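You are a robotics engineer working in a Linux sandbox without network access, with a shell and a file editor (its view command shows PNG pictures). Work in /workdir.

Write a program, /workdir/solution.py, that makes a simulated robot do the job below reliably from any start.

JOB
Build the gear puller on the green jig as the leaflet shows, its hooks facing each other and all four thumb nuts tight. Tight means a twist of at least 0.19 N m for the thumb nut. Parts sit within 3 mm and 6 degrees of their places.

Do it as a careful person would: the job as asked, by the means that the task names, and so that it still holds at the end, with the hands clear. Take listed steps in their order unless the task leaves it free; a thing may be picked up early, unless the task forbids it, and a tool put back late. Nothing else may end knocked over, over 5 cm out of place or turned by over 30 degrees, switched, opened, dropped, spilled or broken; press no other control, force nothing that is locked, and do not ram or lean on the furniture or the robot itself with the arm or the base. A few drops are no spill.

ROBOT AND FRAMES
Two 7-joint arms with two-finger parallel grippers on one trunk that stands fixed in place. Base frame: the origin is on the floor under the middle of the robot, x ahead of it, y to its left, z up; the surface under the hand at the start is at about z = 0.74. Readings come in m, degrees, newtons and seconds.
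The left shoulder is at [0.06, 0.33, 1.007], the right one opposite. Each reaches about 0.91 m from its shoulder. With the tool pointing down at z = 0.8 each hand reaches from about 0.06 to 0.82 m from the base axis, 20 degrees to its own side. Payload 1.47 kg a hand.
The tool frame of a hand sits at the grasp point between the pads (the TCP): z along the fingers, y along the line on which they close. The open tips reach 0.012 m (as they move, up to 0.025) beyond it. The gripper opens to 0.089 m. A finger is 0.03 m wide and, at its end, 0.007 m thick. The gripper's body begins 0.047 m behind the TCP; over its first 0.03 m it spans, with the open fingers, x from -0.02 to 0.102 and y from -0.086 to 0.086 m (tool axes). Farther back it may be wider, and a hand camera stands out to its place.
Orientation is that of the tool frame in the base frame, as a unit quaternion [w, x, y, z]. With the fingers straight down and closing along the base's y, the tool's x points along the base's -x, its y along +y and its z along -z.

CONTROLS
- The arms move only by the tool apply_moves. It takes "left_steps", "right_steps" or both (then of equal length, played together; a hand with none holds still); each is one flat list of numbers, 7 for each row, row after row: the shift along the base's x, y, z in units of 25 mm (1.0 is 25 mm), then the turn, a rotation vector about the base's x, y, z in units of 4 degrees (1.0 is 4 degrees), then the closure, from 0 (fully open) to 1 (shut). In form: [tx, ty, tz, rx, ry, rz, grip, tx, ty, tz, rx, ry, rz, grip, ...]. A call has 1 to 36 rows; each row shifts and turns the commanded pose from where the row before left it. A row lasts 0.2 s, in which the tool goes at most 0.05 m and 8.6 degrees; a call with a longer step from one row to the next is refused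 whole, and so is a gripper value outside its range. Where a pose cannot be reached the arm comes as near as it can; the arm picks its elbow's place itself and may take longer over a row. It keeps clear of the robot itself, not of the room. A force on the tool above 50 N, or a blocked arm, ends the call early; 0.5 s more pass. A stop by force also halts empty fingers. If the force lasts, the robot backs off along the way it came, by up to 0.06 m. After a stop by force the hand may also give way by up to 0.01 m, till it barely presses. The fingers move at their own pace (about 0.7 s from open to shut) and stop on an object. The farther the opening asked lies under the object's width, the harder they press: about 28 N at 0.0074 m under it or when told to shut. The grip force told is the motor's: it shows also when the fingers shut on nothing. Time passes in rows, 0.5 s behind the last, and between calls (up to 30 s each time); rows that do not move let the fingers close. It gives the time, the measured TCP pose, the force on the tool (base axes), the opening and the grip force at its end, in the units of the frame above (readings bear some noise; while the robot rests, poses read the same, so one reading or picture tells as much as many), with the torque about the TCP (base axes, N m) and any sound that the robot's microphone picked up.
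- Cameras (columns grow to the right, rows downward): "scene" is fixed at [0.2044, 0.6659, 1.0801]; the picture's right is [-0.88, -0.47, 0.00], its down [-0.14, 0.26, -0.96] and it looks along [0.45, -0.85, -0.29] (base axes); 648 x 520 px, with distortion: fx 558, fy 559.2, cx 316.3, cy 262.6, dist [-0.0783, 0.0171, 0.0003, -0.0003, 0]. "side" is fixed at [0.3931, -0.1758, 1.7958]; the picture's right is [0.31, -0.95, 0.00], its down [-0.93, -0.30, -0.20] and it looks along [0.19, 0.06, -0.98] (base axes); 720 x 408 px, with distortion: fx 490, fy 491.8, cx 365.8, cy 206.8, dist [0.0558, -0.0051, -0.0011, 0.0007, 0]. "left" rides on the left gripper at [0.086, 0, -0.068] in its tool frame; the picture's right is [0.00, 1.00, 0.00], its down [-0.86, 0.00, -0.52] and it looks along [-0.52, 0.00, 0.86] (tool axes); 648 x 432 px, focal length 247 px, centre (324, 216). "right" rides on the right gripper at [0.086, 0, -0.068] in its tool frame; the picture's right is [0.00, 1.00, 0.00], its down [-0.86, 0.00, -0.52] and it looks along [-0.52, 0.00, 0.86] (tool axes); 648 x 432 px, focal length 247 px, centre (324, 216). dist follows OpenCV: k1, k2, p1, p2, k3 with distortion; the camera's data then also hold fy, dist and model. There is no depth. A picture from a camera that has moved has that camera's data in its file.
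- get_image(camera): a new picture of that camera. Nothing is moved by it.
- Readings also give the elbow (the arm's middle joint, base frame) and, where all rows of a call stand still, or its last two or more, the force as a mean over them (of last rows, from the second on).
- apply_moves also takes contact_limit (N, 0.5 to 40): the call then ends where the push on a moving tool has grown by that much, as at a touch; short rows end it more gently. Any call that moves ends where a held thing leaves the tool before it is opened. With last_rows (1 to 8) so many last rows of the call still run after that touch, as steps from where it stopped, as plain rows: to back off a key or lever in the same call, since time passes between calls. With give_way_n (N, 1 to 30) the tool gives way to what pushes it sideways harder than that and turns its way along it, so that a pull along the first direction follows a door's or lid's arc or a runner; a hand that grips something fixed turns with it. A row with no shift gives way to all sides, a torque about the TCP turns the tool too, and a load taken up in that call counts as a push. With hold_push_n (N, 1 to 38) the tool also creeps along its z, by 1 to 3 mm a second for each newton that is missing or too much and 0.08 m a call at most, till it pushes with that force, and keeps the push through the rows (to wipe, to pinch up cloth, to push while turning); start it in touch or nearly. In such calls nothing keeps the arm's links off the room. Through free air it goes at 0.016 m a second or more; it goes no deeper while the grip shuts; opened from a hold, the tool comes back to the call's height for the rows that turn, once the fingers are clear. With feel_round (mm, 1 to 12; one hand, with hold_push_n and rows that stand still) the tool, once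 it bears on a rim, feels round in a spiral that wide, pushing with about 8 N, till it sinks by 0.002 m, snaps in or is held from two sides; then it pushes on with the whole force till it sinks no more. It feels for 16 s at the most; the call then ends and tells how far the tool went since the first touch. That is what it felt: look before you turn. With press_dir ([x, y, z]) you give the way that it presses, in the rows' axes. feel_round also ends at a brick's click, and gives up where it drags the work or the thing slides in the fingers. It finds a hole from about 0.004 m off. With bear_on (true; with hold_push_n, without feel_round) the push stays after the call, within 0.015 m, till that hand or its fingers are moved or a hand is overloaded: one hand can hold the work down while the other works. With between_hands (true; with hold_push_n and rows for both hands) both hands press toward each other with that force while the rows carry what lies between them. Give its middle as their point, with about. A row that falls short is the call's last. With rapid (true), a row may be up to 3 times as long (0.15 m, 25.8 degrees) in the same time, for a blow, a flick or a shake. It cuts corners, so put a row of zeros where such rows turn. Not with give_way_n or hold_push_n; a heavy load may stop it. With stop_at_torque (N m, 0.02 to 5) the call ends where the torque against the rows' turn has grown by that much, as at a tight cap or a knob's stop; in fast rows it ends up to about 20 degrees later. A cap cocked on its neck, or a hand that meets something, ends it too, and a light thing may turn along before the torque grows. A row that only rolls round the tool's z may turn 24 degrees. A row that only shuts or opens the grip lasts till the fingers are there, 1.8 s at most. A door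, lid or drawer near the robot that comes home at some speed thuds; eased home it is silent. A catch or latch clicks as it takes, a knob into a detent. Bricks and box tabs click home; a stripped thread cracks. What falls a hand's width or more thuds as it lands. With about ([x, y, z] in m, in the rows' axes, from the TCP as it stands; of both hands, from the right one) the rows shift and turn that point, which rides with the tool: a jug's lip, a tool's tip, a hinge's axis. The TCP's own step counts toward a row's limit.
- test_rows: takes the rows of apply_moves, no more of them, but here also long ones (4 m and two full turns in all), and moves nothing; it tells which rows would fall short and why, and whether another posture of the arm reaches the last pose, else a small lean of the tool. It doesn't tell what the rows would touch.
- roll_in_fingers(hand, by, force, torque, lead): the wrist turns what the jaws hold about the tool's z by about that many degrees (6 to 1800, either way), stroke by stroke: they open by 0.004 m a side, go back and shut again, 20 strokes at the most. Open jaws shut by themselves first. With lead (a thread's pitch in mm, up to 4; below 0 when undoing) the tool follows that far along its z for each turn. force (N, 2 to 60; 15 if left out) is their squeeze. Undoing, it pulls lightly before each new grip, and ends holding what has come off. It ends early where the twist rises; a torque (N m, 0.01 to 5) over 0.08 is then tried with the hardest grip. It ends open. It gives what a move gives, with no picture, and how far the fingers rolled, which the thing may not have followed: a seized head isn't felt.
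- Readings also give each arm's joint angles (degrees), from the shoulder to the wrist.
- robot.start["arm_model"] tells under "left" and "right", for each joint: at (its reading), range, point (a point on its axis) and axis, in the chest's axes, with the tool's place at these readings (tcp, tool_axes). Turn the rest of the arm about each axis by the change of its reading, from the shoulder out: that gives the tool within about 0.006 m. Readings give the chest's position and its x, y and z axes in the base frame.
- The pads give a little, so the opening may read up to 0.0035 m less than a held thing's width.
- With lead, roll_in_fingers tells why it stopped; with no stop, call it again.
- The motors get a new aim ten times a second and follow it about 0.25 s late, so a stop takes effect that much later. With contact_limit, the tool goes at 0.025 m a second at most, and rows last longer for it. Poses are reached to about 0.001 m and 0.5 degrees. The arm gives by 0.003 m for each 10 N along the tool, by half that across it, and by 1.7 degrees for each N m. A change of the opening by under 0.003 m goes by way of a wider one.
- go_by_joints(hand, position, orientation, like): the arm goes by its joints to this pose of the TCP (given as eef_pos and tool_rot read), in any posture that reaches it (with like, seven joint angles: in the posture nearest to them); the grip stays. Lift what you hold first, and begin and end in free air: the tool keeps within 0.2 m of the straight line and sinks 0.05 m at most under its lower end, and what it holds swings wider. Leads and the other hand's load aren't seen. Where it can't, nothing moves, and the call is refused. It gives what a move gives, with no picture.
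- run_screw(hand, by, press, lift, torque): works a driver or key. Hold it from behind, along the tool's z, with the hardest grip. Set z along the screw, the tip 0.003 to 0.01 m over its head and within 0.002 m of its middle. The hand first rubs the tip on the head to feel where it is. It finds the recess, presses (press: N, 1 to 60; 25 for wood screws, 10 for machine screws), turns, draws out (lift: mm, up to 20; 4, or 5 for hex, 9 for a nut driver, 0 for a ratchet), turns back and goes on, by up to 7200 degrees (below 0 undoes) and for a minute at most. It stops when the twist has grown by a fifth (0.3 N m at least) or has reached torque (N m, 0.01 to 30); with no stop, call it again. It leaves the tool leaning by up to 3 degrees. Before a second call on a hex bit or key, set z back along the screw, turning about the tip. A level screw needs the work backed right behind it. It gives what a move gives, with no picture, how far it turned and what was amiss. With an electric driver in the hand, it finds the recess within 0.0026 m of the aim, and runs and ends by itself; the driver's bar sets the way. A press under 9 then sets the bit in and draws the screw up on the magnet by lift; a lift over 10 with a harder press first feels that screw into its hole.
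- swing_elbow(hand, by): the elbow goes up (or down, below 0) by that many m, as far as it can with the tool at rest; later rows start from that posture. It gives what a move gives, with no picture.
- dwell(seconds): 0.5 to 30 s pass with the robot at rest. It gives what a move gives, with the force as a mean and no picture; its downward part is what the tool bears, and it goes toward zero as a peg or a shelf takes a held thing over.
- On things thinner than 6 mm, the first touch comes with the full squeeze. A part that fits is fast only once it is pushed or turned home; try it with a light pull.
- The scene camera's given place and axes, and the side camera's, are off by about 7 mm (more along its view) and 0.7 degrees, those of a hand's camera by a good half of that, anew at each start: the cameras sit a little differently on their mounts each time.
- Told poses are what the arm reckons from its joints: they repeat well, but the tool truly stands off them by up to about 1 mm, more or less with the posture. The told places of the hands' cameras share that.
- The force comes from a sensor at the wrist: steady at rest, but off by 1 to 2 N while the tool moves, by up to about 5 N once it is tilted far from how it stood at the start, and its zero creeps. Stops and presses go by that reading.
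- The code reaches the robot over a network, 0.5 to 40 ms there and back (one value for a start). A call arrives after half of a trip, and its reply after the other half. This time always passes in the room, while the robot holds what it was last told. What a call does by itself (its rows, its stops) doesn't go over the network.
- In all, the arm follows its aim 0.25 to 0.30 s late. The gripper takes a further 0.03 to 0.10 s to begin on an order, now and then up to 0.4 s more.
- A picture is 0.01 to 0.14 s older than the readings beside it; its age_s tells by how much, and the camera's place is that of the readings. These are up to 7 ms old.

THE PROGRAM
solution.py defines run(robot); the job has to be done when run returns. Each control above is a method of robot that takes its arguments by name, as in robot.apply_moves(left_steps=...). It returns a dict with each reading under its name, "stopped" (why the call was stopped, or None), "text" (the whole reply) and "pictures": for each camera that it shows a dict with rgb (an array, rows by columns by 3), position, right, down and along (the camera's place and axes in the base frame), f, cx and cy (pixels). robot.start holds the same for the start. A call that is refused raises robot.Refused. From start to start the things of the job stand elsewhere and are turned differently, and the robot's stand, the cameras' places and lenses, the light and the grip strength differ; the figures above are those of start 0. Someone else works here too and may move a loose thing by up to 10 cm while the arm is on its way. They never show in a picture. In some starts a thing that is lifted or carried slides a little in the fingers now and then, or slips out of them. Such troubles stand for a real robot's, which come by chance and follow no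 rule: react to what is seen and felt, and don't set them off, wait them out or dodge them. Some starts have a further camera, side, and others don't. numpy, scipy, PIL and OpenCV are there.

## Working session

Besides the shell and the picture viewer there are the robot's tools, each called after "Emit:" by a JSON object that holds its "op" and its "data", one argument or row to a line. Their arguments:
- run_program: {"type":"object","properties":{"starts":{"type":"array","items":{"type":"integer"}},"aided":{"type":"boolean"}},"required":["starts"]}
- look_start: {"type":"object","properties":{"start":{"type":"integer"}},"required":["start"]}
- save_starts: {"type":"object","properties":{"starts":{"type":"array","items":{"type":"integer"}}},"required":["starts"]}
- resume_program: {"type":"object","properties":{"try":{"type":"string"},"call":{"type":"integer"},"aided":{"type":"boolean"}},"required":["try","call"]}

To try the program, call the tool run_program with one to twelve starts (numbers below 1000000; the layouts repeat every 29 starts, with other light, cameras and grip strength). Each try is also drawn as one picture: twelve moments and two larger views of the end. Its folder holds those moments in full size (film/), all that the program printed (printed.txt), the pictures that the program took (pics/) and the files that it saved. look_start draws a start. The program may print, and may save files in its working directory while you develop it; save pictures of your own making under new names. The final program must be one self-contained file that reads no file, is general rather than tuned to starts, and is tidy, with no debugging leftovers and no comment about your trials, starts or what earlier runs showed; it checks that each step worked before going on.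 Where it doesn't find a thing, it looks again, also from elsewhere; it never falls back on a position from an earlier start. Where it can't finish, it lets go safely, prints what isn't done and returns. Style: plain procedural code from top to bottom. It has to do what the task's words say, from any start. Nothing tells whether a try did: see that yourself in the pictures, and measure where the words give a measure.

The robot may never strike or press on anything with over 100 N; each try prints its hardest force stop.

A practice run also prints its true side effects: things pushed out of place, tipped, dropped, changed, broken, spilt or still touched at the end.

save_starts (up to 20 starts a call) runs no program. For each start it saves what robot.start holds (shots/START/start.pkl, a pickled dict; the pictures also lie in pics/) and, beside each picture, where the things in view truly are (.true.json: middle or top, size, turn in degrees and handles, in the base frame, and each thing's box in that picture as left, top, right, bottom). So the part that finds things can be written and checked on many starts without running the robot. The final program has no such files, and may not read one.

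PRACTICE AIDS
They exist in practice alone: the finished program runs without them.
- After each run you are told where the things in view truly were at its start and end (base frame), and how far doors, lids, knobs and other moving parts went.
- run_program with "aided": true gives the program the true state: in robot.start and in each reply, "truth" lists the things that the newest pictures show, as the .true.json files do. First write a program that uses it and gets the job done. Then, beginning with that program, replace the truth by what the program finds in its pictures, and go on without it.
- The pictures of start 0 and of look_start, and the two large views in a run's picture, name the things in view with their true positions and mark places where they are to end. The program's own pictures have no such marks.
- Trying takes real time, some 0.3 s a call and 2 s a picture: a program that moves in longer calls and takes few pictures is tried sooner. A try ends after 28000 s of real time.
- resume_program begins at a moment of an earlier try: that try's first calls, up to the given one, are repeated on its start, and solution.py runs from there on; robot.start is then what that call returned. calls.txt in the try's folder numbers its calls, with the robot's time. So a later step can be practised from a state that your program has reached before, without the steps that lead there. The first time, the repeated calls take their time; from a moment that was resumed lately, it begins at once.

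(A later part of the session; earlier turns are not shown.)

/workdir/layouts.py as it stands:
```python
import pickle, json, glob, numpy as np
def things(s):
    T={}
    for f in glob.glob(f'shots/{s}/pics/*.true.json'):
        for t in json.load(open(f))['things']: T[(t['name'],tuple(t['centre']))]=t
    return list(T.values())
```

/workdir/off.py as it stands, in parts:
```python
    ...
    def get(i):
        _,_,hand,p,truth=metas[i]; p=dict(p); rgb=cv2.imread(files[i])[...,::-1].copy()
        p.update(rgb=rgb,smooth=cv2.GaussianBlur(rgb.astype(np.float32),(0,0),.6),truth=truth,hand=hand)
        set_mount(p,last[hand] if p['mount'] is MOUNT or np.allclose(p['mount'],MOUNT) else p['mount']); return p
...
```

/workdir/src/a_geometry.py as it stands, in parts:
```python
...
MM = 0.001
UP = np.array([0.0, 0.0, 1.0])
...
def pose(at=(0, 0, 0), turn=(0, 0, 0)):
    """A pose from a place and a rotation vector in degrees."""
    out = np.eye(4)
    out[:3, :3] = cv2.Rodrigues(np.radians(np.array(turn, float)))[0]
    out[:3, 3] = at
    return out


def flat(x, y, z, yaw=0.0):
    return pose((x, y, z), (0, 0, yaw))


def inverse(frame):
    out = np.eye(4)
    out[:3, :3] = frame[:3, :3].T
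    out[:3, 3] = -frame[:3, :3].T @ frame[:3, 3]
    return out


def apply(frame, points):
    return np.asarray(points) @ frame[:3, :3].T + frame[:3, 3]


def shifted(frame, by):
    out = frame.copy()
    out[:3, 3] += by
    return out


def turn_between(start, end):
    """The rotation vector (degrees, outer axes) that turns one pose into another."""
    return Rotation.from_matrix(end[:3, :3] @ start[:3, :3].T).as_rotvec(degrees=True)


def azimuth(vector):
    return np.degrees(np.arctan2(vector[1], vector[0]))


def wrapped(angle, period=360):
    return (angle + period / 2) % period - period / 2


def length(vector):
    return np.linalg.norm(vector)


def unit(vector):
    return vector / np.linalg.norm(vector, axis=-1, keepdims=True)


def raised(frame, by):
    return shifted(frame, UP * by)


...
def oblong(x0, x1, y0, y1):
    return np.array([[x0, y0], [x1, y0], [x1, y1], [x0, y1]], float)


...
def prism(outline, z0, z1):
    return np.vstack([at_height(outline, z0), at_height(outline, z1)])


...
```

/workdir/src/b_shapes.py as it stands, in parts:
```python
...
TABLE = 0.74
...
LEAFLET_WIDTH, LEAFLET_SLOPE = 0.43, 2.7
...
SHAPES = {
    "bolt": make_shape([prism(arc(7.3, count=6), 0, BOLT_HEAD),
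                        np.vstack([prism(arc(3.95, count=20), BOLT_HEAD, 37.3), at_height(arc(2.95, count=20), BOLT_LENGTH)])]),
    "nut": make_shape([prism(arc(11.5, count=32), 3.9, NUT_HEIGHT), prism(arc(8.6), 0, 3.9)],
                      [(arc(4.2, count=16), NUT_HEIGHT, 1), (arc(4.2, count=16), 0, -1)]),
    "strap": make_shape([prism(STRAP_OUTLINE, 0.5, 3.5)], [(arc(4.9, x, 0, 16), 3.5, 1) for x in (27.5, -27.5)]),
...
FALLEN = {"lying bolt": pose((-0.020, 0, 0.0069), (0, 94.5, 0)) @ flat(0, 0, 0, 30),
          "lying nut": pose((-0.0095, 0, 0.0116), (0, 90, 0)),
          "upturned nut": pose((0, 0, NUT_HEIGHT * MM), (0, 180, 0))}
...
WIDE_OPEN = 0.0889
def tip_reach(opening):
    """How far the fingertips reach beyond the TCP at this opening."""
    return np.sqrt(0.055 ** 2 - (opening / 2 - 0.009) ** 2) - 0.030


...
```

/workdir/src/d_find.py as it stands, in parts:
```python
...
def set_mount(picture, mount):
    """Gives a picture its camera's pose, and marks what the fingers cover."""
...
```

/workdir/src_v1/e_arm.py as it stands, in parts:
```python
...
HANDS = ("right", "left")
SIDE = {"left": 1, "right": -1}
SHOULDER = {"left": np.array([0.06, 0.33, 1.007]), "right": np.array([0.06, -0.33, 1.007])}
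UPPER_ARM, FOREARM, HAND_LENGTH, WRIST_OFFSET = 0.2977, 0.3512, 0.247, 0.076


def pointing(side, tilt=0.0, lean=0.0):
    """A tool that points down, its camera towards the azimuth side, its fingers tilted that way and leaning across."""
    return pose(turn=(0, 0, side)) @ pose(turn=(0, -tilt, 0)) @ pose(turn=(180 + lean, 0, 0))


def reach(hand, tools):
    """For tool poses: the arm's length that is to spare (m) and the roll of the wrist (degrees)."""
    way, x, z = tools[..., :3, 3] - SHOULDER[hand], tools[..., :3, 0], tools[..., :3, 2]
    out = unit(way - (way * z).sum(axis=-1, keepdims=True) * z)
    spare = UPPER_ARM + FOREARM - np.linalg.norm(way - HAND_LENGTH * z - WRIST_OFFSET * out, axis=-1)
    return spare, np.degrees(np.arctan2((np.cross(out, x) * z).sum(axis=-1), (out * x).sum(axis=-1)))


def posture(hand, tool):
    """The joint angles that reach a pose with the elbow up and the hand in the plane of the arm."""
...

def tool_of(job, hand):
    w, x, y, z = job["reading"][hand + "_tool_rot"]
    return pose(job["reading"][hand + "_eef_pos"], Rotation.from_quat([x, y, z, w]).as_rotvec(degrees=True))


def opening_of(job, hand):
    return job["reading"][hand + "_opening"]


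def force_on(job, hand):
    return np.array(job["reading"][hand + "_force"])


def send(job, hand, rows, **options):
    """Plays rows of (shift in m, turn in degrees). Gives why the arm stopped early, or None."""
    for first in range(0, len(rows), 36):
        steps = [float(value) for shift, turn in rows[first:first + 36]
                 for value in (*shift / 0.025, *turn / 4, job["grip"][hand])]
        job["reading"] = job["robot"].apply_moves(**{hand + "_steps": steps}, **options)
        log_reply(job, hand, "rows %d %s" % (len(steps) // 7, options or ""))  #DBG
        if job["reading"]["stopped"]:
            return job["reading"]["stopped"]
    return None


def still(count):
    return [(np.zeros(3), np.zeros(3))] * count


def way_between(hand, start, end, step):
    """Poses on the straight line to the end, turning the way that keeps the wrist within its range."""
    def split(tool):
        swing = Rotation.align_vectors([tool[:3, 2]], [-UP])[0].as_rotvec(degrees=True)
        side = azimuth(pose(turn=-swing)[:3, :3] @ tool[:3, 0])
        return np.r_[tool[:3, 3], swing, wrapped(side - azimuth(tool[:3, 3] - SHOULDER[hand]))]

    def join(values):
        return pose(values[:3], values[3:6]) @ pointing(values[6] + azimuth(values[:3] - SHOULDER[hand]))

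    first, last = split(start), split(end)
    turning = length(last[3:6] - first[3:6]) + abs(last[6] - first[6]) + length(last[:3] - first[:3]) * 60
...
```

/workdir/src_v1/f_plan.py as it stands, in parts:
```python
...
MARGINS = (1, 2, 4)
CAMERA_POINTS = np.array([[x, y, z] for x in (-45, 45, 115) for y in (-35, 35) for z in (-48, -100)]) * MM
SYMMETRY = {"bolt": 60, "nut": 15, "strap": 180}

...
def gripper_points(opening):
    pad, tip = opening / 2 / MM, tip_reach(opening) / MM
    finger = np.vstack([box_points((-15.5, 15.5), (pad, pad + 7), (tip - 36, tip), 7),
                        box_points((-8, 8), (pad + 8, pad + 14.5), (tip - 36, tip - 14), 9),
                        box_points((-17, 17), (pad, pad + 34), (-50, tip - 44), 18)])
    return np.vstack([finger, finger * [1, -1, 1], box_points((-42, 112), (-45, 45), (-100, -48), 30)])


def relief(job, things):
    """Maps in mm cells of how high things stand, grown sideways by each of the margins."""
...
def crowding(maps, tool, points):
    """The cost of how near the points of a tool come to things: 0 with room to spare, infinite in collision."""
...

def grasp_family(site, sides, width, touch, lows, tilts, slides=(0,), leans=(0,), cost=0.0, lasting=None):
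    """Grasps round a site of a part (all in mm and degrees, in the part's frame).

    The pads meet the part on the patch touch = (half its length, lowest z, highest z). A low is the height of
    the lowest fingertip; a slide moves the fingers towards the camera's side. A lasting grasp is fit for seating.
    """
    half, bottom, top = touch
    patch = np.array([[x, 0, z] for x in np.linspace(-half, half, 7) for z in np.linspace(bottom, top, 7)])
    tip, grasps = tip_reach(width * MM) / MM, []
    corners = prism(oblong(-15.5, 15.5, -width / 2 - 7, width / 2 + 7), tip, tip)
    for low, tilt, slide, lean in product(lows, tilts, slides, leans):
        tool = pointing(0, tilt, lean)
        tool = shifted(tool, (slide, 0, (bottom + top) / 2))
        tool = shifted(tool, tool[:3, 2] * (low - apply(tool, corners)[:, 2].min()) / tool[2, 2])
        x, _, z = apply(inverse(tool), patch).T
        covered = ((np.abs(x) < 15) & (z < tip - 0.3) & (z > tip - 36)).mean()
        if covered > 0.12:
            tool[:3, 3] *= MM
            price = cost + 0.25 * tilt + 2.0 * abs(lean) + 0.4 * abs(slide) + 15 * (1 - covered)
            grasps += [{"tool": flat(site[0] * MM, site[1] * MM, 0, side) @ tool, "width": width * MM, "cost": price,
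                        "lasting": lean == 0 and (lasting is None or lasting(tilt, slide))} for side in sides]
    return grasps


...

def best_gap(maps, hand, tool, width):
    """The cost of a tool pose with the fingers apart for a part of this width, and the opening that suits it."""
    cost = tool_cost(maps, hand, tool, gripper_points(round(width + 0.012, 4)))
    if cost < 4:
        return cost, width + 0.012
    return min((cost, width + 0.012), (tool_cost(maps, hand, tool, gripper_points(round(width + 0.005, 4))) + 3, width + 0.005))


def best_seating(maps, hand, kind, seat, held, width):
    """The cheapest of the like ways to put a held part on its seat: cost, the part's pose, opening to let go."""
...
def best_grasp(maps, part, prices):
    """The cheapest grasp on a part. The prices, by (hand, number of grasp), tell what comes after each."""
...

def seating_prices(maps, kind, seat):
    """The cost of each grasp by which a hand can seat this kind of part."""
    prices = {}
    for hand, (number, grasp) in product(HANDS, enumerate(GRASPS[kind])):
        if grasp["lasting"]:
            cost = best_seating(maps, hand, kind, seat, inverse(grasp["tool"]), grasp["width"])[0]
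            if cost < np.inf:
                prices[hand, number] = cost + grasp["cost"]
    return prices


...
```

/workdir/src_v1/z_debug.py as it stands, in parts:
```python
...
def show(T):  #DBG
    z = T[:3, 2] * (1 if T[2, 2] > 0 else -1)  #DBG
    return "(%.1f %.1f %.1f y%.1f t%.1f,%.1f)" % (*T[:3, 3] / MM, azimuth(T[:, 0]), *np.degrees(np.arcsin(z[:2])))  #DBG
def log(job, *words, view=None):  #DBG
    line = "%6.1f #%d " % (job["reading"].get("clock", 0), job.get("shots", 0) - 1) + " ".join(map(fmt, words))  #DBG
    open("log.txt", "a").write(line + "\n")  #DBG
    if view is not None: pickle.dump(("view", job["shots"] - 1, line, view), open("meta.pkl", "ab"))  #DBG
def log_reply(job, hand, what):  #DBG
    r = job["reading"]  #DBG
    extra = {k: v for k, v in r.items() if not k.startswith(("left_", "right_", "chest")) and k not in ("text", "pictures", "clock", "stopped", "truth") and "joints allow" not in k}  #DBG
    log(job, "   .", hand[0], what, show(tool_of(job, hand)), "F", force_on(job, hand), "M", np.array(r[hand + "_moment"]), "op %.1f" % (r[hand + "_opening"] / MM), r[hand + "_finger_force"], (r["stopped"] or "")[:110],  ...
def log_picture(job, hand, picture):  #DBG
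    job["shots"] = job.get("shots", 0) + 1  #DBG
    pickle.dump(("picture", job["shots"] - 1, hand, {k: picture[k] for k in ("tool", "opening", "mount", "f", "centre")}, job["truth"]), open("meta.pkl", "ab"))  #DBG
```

View /workdir/pics/m.png

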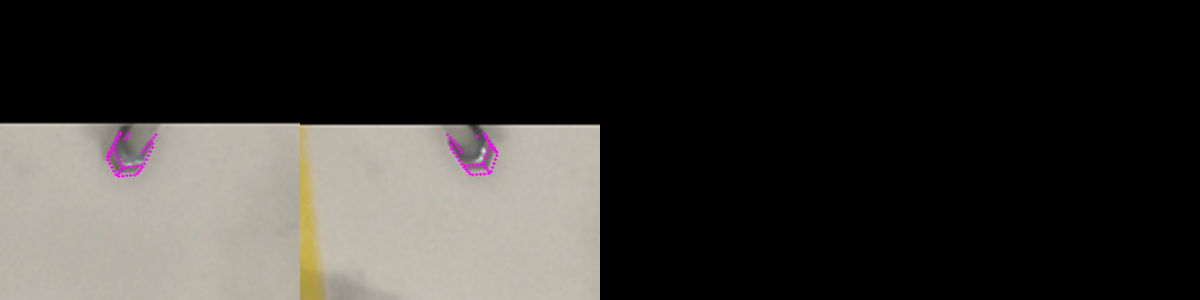

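```bash
cd /workdir && python3 - <<'E'
s=open('src/e_arm.py').read()
a=s.index('def tool_of')
s=s[:a]+'''def tool_of(job, hand):
    w, x, y, z = job["reading"][hand + "_tool_rot"]
    return pose(job["reading"][hand + "_eef_pos"], Rotation.from_quat([x, y, z, w]).as_rotvec(degrees=True))


def opening_of(job, hand):
    return job["reading"][hand + "_opening"]


def send(job, hand, poses, **options):
    """Leads the arm's aim through the poses, one to a row. Gives why the arm stopped early, or None."""
    for first in range(0, len(poses), 36):
        steps = []
        for target in poses[first:first + 36]:
            aim, job["aim"][hand] = job["aim"][hand], target
            steps += [*(target - aim)[:3, 3] / 0.025, *turn_between(aim, target) / 4, job["grip"][hand]]
        job["reading"] = job["robot"].apply_moves(**{hand + "_steps": np.round(steps, 6).tolist()}, **options)
        log_reply(job, hand, "rows %d %s" % (len(steps) // 7, options or ""))  #DBG
        if job["reading"]["stopped"]:
            job["aim"][hand] = tool_of(job, hand)
            return job["reading"]["stopped"]
    return None


def way_between(hand, start, end, step):
    """Poses on the straight line to the end, turning the way that keeps the wrist within its range."""
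    def split(tool):
        swing = Rotation.align_vectors([tool[:3, 2]], [-UP])[0].as_rotvec(degrees=True)
        side = azimuth(pose(turn=-swing)[:3, :3] @ tool[:3, 0])
        return np.r_[tool[:3, 3], swing, wrapped(side - azimuth(tool[:3, 3] - SHOULDER[hand]))]

    def poses_at(shares):
        return [pose(row[:3], row[3:6]) @ pointing(row[6] + azimuth(row[:3] - SHOULDER[hand]))
                for row in first + np.outer(shares, last - first)]

    first, last, shares = split(start), split(end), np.linspace(0, 1, 25)
    poses = poses_at(shares)
    rows = np.cumsum([0] + [max(length((b - a)[:3, 3]) / step, length(turn_between(a, b)) / 7.5) for a, b in zip(poses, poses[1:])])
    return poses_at(np.interp(np.linspace(0, rows[-1], int(rows[-1]) + 2)[1:], rows, shares))


def move(job, hand, *targets, step=0.03):
    """Moves through free air. What the tool misses its target by is partly made up for in the next move."""
    poses = [job["aim"][hand]]
    for target in targets:
        poses += way_between(hand, poses[-1], target, step)
    stopped = send(job, hand, poses[1:])
    aim, tool = job["aim"][hand], tool_of(job, hand)
    miss, turn = (tool - aim)[:3, 3], turn_between(aim, tool)
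    log(job, "   . miss", hand[0], miss / MM, turn, "spare", reach(hand, aim)[0] / MM)  #DBG
    share = 1.0 if length(miss) > 2 * MM or length(turn) > 1.5 else 0.25
    job["aim"][hand] = shifted(pose(aim[:3, 3], turn * share) @ pose(-aim[:3, 3]) @ aim, miss * share)
    return stopped


def lower(job, hand, target, step, limit):
    """Goes straight down to the target, or until the tool meets something. Gives how high above it the tool ends."""
    count = int((job["aim"][hand] - target)[2, 3] / step) + 1
    poses = [raised(target, rise) for rise in np.linspace((job["aim"][hand] - target)[2, 3], 0, max(count, 1) + 1)[1:]]
    if send(job, hand, poses, contact_limit=limit):
        job["aim"][hand] = raised(target, (tool_of(job, hand) - target)[2, 3])
    return (tool_of(job, hand) - target)[2, 3]


def lift(job, hand, by):
    return move(job, hand, raised(job["aim"][hand], by), step=0.012)


def set_opening(job, hand, opening):
    job["grip"][hand] = float(np.clip(1 - opening / WIDE_OPEN, 0, 1))


def work_fingers(job, hand, opening):
    set_opening(job, hand, opening)
    send(job, hand, [job["aim"][hand]])


def straighten_arm(job, hand, tool):
    """Goes to a pose in free air by the joints, into the plain posture, if the arm can."""
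    x, y, z, w = Rotation.from_matrix(tool[:3, :3]).as_quat().tolist()
    try:
        job["reading"] = job["robot"].go_by_joints(hand=hand, position=tool[:3, 3].tolist(), orientation=[w, x, y, z],
                                                   like=posture(hand, tool).tolist())
        job["aim"][hand] = tool_of(job, hand) if job["reading"]["stopped"] else tool
        log_reply(job, hand, "joints")  #DBG
    except job["robot"].Refused:
        log(job, "REFUSED joints", show(tool))  #DBG
        move(job, hand, tool)


def parking(hand):
    return shifted(pointing(30 * SIDE[hand]), (0.36, 0.50 * SIDE[hand], 1.05))


def is_parked(job, hand):
    return length((job["aim"][hand] - parking(hand))[:3, 3]) < 0.02


def drawn_in(job, hand, tool, height):
    """The tool at this height or above, drawn towards its shoulder until it is in easy reach and clear of the leaflet."""
    tool = raised(tool, max(0.0, height - tool[2, 3]))
    back = unit((SHOULDER[hand] - tool[:3, 3]) * [1, 1, 0]) * 0.005
    for _ in range(80):
        ahead, _, up = apply(inverse(job["leaflet"]) @ tool, BODY_POINTS).T
        if reach(hand, tool)[0] > 0.004 and (ahead < up / LEAFLET_SLOPE - 0.025).all():
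            break
        tool = shifted(tool, back)
    return tool


def crossing(job, hand, target, height):
    """The poses by which the tool goes up, over everything on the table, and to above the target."""
    start = job["aim"][hand]
    if length((target - start)[:2, 3]) < 0.012 and length(turn_between(start, target)) < 12:
        return []
    ends = [raised(tool, np.clip(height - tool[2, 3], 0, 0.06)) for tool in (start, target)]
    return [ends[0], drawn_in(job, hand, start, height), drawn_in(job, hand, target, height), ends[1]]


def park(job, hand):
    if not is_parked(job, hand):
        move(job, hand, *crossing(job, hand, parking(hand), 0.95)[:2], parking(hand), step=0.045)


def travel(job, hand, target):
    """Takes the empty hand to a pose, with the other hand out of the way."""
    for other in HANDS:
        if other != hand:
            park(job, other)
    way = crossing(job, hand, target, 0.89)
    if way:
        move(job, hand, *way[:3], step=0.045)
        if np.abs(job["reading"][hand + "_joint angles"] - posture(hand, way[2])).max() > 15:
            straighten_arm(job, hand, way[2])
    move(job, hand, *way[3:], target)


def take_picture(job, hand):
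    shot = job["robot"].get_image(camera=hand)
    job["truth"] = shot.get("truth")  #DBG
    shot = shot["pictures"][hand]
    picture = {"rgb": shot["rgb"], "smooth": cv2.GaussianBlur(shot["rgb"].astype(np.float32), (0, 0), 0.6),
               "f": shot["f"], "centre": np.array([shot["cx"], shot["cy"]]) - 0.5,
               "tool": tool_of(job, hand), "opening": opening_of(job, hand)}
    set_mount(picture, job["mount"][hand])
    log_picture(job, hand, picture)  #DBG
    return picture
'''
s=s.replace('''UPPER_ARM, FOREARM, HAND_LENGTH, WRIST_OFFSET = 0.2977, 0.3512, 0.247, 0.076
''','''UPPER_ARM, FOREARM, HAND_LENGTH, WRIST_OFFSET = 0.2977, 0.3512, 0.247, 0.076
BODY_POINTS = np.array(list(product((-45, 115), (-45, 45), (-48, -100)))) * MM
''')
open('src/e_arm.py','w').write(s)

def sub(f, a, b):
    s=open(f).read(); assert a in s, (f,a); open(f,'w').write(s.replace(a,b,1))
f='src/f_plan.py'
sub(f,'''CAMERA_POINTS = np.array([[x, y, z] for x in (-45, 45, 115) for y in (-35, 35) for z in (-48, -100)]) * MM
''','')
s=open(f).read()
a=s.index('def grasp_family'); b=s.index('def best_gap')
s=s[:a]+'''def grasp_family(site, sides, width, touch, lows, tilts, slides=(0,), leans=(0,), cost=0.0, lasting=True):
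    """Grasps round a site of a part (all in mm and degrees, in the part's frame).

    The pads meet the part on the patch touch = (half its length, lowest z, highest z). A low is the height of
    the lowest fingertip; a slide moves the fingers towards the camera's side. A lasting grasp is fit for seating
    a part, or for setting up one that has fallen; the others only serve to move it to a better place.
    """
    half, bottom, top = touch
    patch = np.array([[x, 0, z] for x in np.linspace(-half, half, 7) for z in np.linspace(bottom, top, 7)])
    tip, grasps = tip_reach(width * MM) / MM, []
    corners = prism(oblong(-15.5, 15.5, -width / 2 - 7, width / 2 + 7), tip, tip)
    for low, tilt, slide, lean in product(lows, tilts, slides, leans):
        tool = pointing(0, tilt, lean)
        tool = shifted(tool, (slide, 0, (bottom + top) / 2))
        tool = shifted(tool, tool[:3, 2] * (low - apply(tool, corners)[:, 2].min()) / tool[2, 2])
        x, _, z = apply(inverse(tool), patch).T
        covered = ((np.abs(x) < 15) & (z < tip - 0.3) & (z > tip - 36)).mean()
        if covered > 0.12:
            tool[:3, 3] *= MM
            price = cost + 0.25 * abs(tilt) + 2.0 * abs(lean) + 0.4 * abs(slide) + 15 * (1 - covered)
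            grasps += [{"tool": flat(site[0] * MM, site[1] * MM, 0, side) @ tool, "width": width * MM, "cost": price,
                        "low": low * MM, "side": side, "lasting": lasting and lean == 0} for side in sides]
    return grasps


ALL_ROUND = range(0, 360, 15)
LEG_GRASPS = [grasp for x, width, cost in ((-36, 15, 0), (-26, 16, 4), (-50, 14, 5), (-62, 13, 16)) for side in (0, 180)
              for grasp in grasp_family((x, 0), [side], width, (14, 1, 15), (2, 12.6), range(0, 31, 6),
                                        leans=(0, 4, -4, 8, -8), cost=cost + side / 60, lasting=cost < 10)]
GRASPS = {
    "bolt": grasp_family((0, 0), ALL_ROUND, 8, (0, 24, 37), (21,), (0, 6, 12), (0, 5, -5))
    + grasp_family((0, 0), ALL_ROUND, 8, (0, 22, 37), (16,), range(18, 43, 6), (0, 5, -5)),
    "nut": grasp_family((0, 0), ALL_ROUND, 23.5, (0, 4.5, 14.5), (3.5,), (0,))
    + grasp_family((0, 0), ALL_ROUND, 23.5, (0, 4.5, 14.5), (2.5,), (12,), cost=45)
    + grasp_family((0, 0), ALL_ROUND, 23.5, (0, 4.5, 14.5), (1.5,), range(0, 37, 6), (0, 5, 9, -5, -9), lasting=False),
    "strap": grasp_family((0, 0), (0, 180), 20, (14, 0.7, 3.3), (0.2,), (0, 2, 4))
    + grasp_family((0, 0), (90, 270), 75, (0, 0.7, 3.3), (0.2, -4, -8), range(0, 25, 4), (0, 6), cost=10, lasting=False),
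    "yoke": [grasp for x in (33, -33, -40) for side in (0, 180)
             for grasp in grasp_family((x, 0), [side], 11, (14, 7, 9), (1.5,), range(0, 37, 6), leans=(0, 6, -6, 12, -12),
                                       cost=abs(x) - 33 + (0 if (x > 0) == (side > 0) else 5))],
    "left leg": LEG_GRASPS,
    "right leg": LEG_GRASPS,
    "lying bolt": grasp_family((6, 0), [0], 8, (10, 4.5, 5.5), (1,), [-32], [-9.5])
    + grasp_family((4, 0), (0, 180), 8, (12, 4.5, 5.5), (1,), range(0, 31, 6), leans=(0, 10, -10), lasting=False),
    "lying nut": grasp_family((0, 0), [0], 23.5, (5, 11, 12), (1,), [-32], [2])
    + grasp_family((0, 0), (0, 180), 23.5, (5, 11, 12), (2,), range(0, 37, 6), leans=(0, 15, -15), lasting=False),
    "upturned nut": grasp_family((0, 0), ALL_ROUND, 23.5, (0, 0.5, 10.5), (1,), [-32], [-5])
    + grasp_family((0, 0), ALL_ROUND, 23.5, (0, 0.5, 10.5), (1.5,), range(0, 37, 6), (0, 5, -5), lasting=False),
}
# What a fallen part becomes when a lasting grasp turns it over, and the pose of that in the fallen part's frame.
SET_UP = {"lying bolt": ("bolt", FALLEN["lying bolt"]), "lying nut": ("nut", FALLEN["lying nut"]),
          "upturned nut": ("lying nut", FALLEN["upturned nut"] @ inverse(FALLEN["lying nut"]))}


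def tool_cost(maps, hand, tool, points):
    """The cost of working at this tool pose, from the arm's reach and the room round the fingers."""
    spare, roll = reach(hand, np.array([tool, raised(tool, 0.055)]))
    if spare.min() < 0.002 or spare.max() > 0.36 or np.abs(roll).max() > 162:
        return np.inf
    return crowding(maps, tool, points) + max(0.0, 0.012 - spare.min()) * 300 + abs(roll[0]) / 90


'''+s[b:]
a=s.index('def seating_prices')
s=s[:a]+'''def grasp_prices(maps, kind, seat):
    """The cost of each lasting grasp, by (hand, number of grasp). With a seat, the cost of putting it there is added."""
    prices = {}
    for hand, (number, grasp) in product(HANDS, enumerate(GRASPS[kind])):
        if grasp["lasting"]:
            cost = 0 if kind in FALLEN else best_seating(maps, hand, kind, seat, inverse(grasp["tool"]), grasp["width"])[0]
            if cost < np.inf:
                prices[hand, number] = cost + grasp["cost"]
    return prices


def plan_fetch(job, parts, seat):
    """Which of the parts to take next and how: with a lasting grasp if that is good, or else by way of the table."""
    maps, kind = relief(job, everything(job)), parts[0]["kind"]
    direct = {key: price + 3 * is_parked(job, key[0]) for key, price in grasp_prices(maps, kind, seat).items()}
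    by_table = {(hand, number): grasp["cost"] + 25 + min(direct.values(), default=np.inf) + 3 * is_parked(job, hand)
                for hand, (number, grasp) in product(HANDS, enumerate(GRASPS[kind]))}
    plans = [{**best_grasp(maps, part, offer), "direct": offer is direct} for part in parts for offer in (direct, by_table)]
    return min(plans, key=lambda plan: plan["cost"] + (10 * plan["part"].get("moves", 0) if "part" in plan and not plan["direct"] else 0))


def plan_put_down(job, hold, seat):
    """A free place on the table where a held part can be left and then taken with a lasting grasp."""
    part, hand, jig = hold["part"], hold["hand"], job["jig"]["pose"]
    maps, corners = relief(job, everything(job)), SHAPES[part["kind"]]["corners"]
    prices = grasp_prices(maps, part["kind"], seat)
    taken = np.vstack([apply(thing["pose"], SHAPES[thing["kind"]]["points"][::5]) for thing in everything(job)])[:, :2]
    middle = (corners.max(axis=0) + corners.min(axis=0)) / 2 * [1, 1, 0]
    room = np.linalg.norm(corners[:, :2] - middle[:2], axis=1).max() + 0.04
    spots = [jig[:2, 3] + (x, y) for x in np.arange(-0.26, -0.11, 0.02) for y in np.arange(-0.28, 0.29, 0.02)]
    spots.sort(key=lambda spot: max(0.0, room - np.linalg.norm(taken - spot, axis=1).min()) * 10 + length(spot - jig[:2, 3]))
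    best = (np.inf, None, None)
    for rank, (x, y) in enumerate(spots[:120:4]):
        if best[0] < 2 * rank + min(prices.values(), default=0) + 4:
            break
        for yaw in range(0, 360, 30):
            place = flat(x, y, TABLE, yaw) @ pose(-middle)
            cost, opening = best_gap(maps, hand, tool_to_leave(hold, place), hold["width"])
            cost += 2 * rank + length(turn_between(job["aim"][hand] @ hold["held"], place)) / 90
            if cost < best[0]:
                cost += min(best_grasp(maps, {**part, "pose": place}, prices)["cost"], 200)
                best = min(best, (cost, place, opening), key=lambda item: item[0])
    return best[1:]


def tool_to_leave(hold, place):
    """The tool's pose that leaves a held part at a place on the table, a little above it if the fingers reach lower."""
    tool = place @ inverse(hold["held"])
    return raised(tool, max(0.0, TABLE + 0.2 * MM - apply(tool, gripper_points(hold["width"]))[:, 2].min()))


def everything(job):
    return [job["jig"]] + job["fixtures"] + job["seated"] + job["loose"]
'''
open(f,'w').write(s)
E
cat > t1.py <<'E'
exec(open('off.py').read())
for k in FALLEN:
    g=GRASPS[k][0]; print(k,len(GRASPS[k]),g['lasting'],g['cost'],show(g['tool']), 'min z',apply(g['tool'],gripper_points(g['width']+.012))[:,2].min()/MM, SHAPES[k]['corners'].min(0)/MM,SHAPES[k]['corners'].max(0)/MM)
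    nk,T=SET_UP[k]; tool=inverse(T)@g['tool']; print('  ->',nk,tool[:3,2],tool[:3,0],'min z',apply(tool,gripper_points(g['width']))[:,2].min()/MM)
    tip=tip_reach(g['width']); base=inverse(FALLEN[k])@g['tool']
    zs=np.arange(0,40,.5); x,_,z=apply(inverse(base),np.c_[0*zs,0*zs,zs*MM]).T; print('   axis covered',zs[(abs(x)<.0155)&(z<tip)][[0,-1]])
print({k:(len(v),sum(g['lasting'] for g in v)) for k,v in GRASPS.items()})
E
python3 t1.py
```

```text
lying bolt 29 True 21.902040816326533 (12.3 0.0 30.2 y0.0 t32.0,0.0) min z 0.8145720882183454 [-20.5   -7.3    0.06] [19.41  7.3  13.2 ]
  -> bolt [ 0.77 -0.44 -0.46] [ 0.4  -0.23  0.89] min z 5.143859032987186
   axis covered [26.5 34. ]
lying nut 35 True 13.085714285714285 (13.8 0.0 30.4 y0.0 t32.0,0.0) min z 1.5357038453386074 [ -9.5 -11.5   0.1] [ 5.5 11.5 23.1]
  -> nut [ 0.85 -0.   -0.53] [0.53 0.   0.85] min z -3.073353923784647
   axis covered [ 6.5 29.5]
upturned nut 408 True 20.714285714285715 (10.5 0.0 30.4 y0.0 t32.0,0.0) min z 1.5357038453386074 [-11.5 -11.5  -0. ] [11.5 11.5 15. ]
  -> lying nut [ 0.85 -0.   -0.53] [0.53 0.   0.85] min z -4.224137812328686
   axis covered [0. 7.]
{'bolt': (576, 576), 'nut': (816, 48), 'strap': (78, 6), 'yoke': (210, 42), 'left leg': (272, 42), 'right leg': (272, 42), 'lying bolt': (29, 1), 'lying nut': (35, 1), 'upturned nut': (408, 24)}
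```

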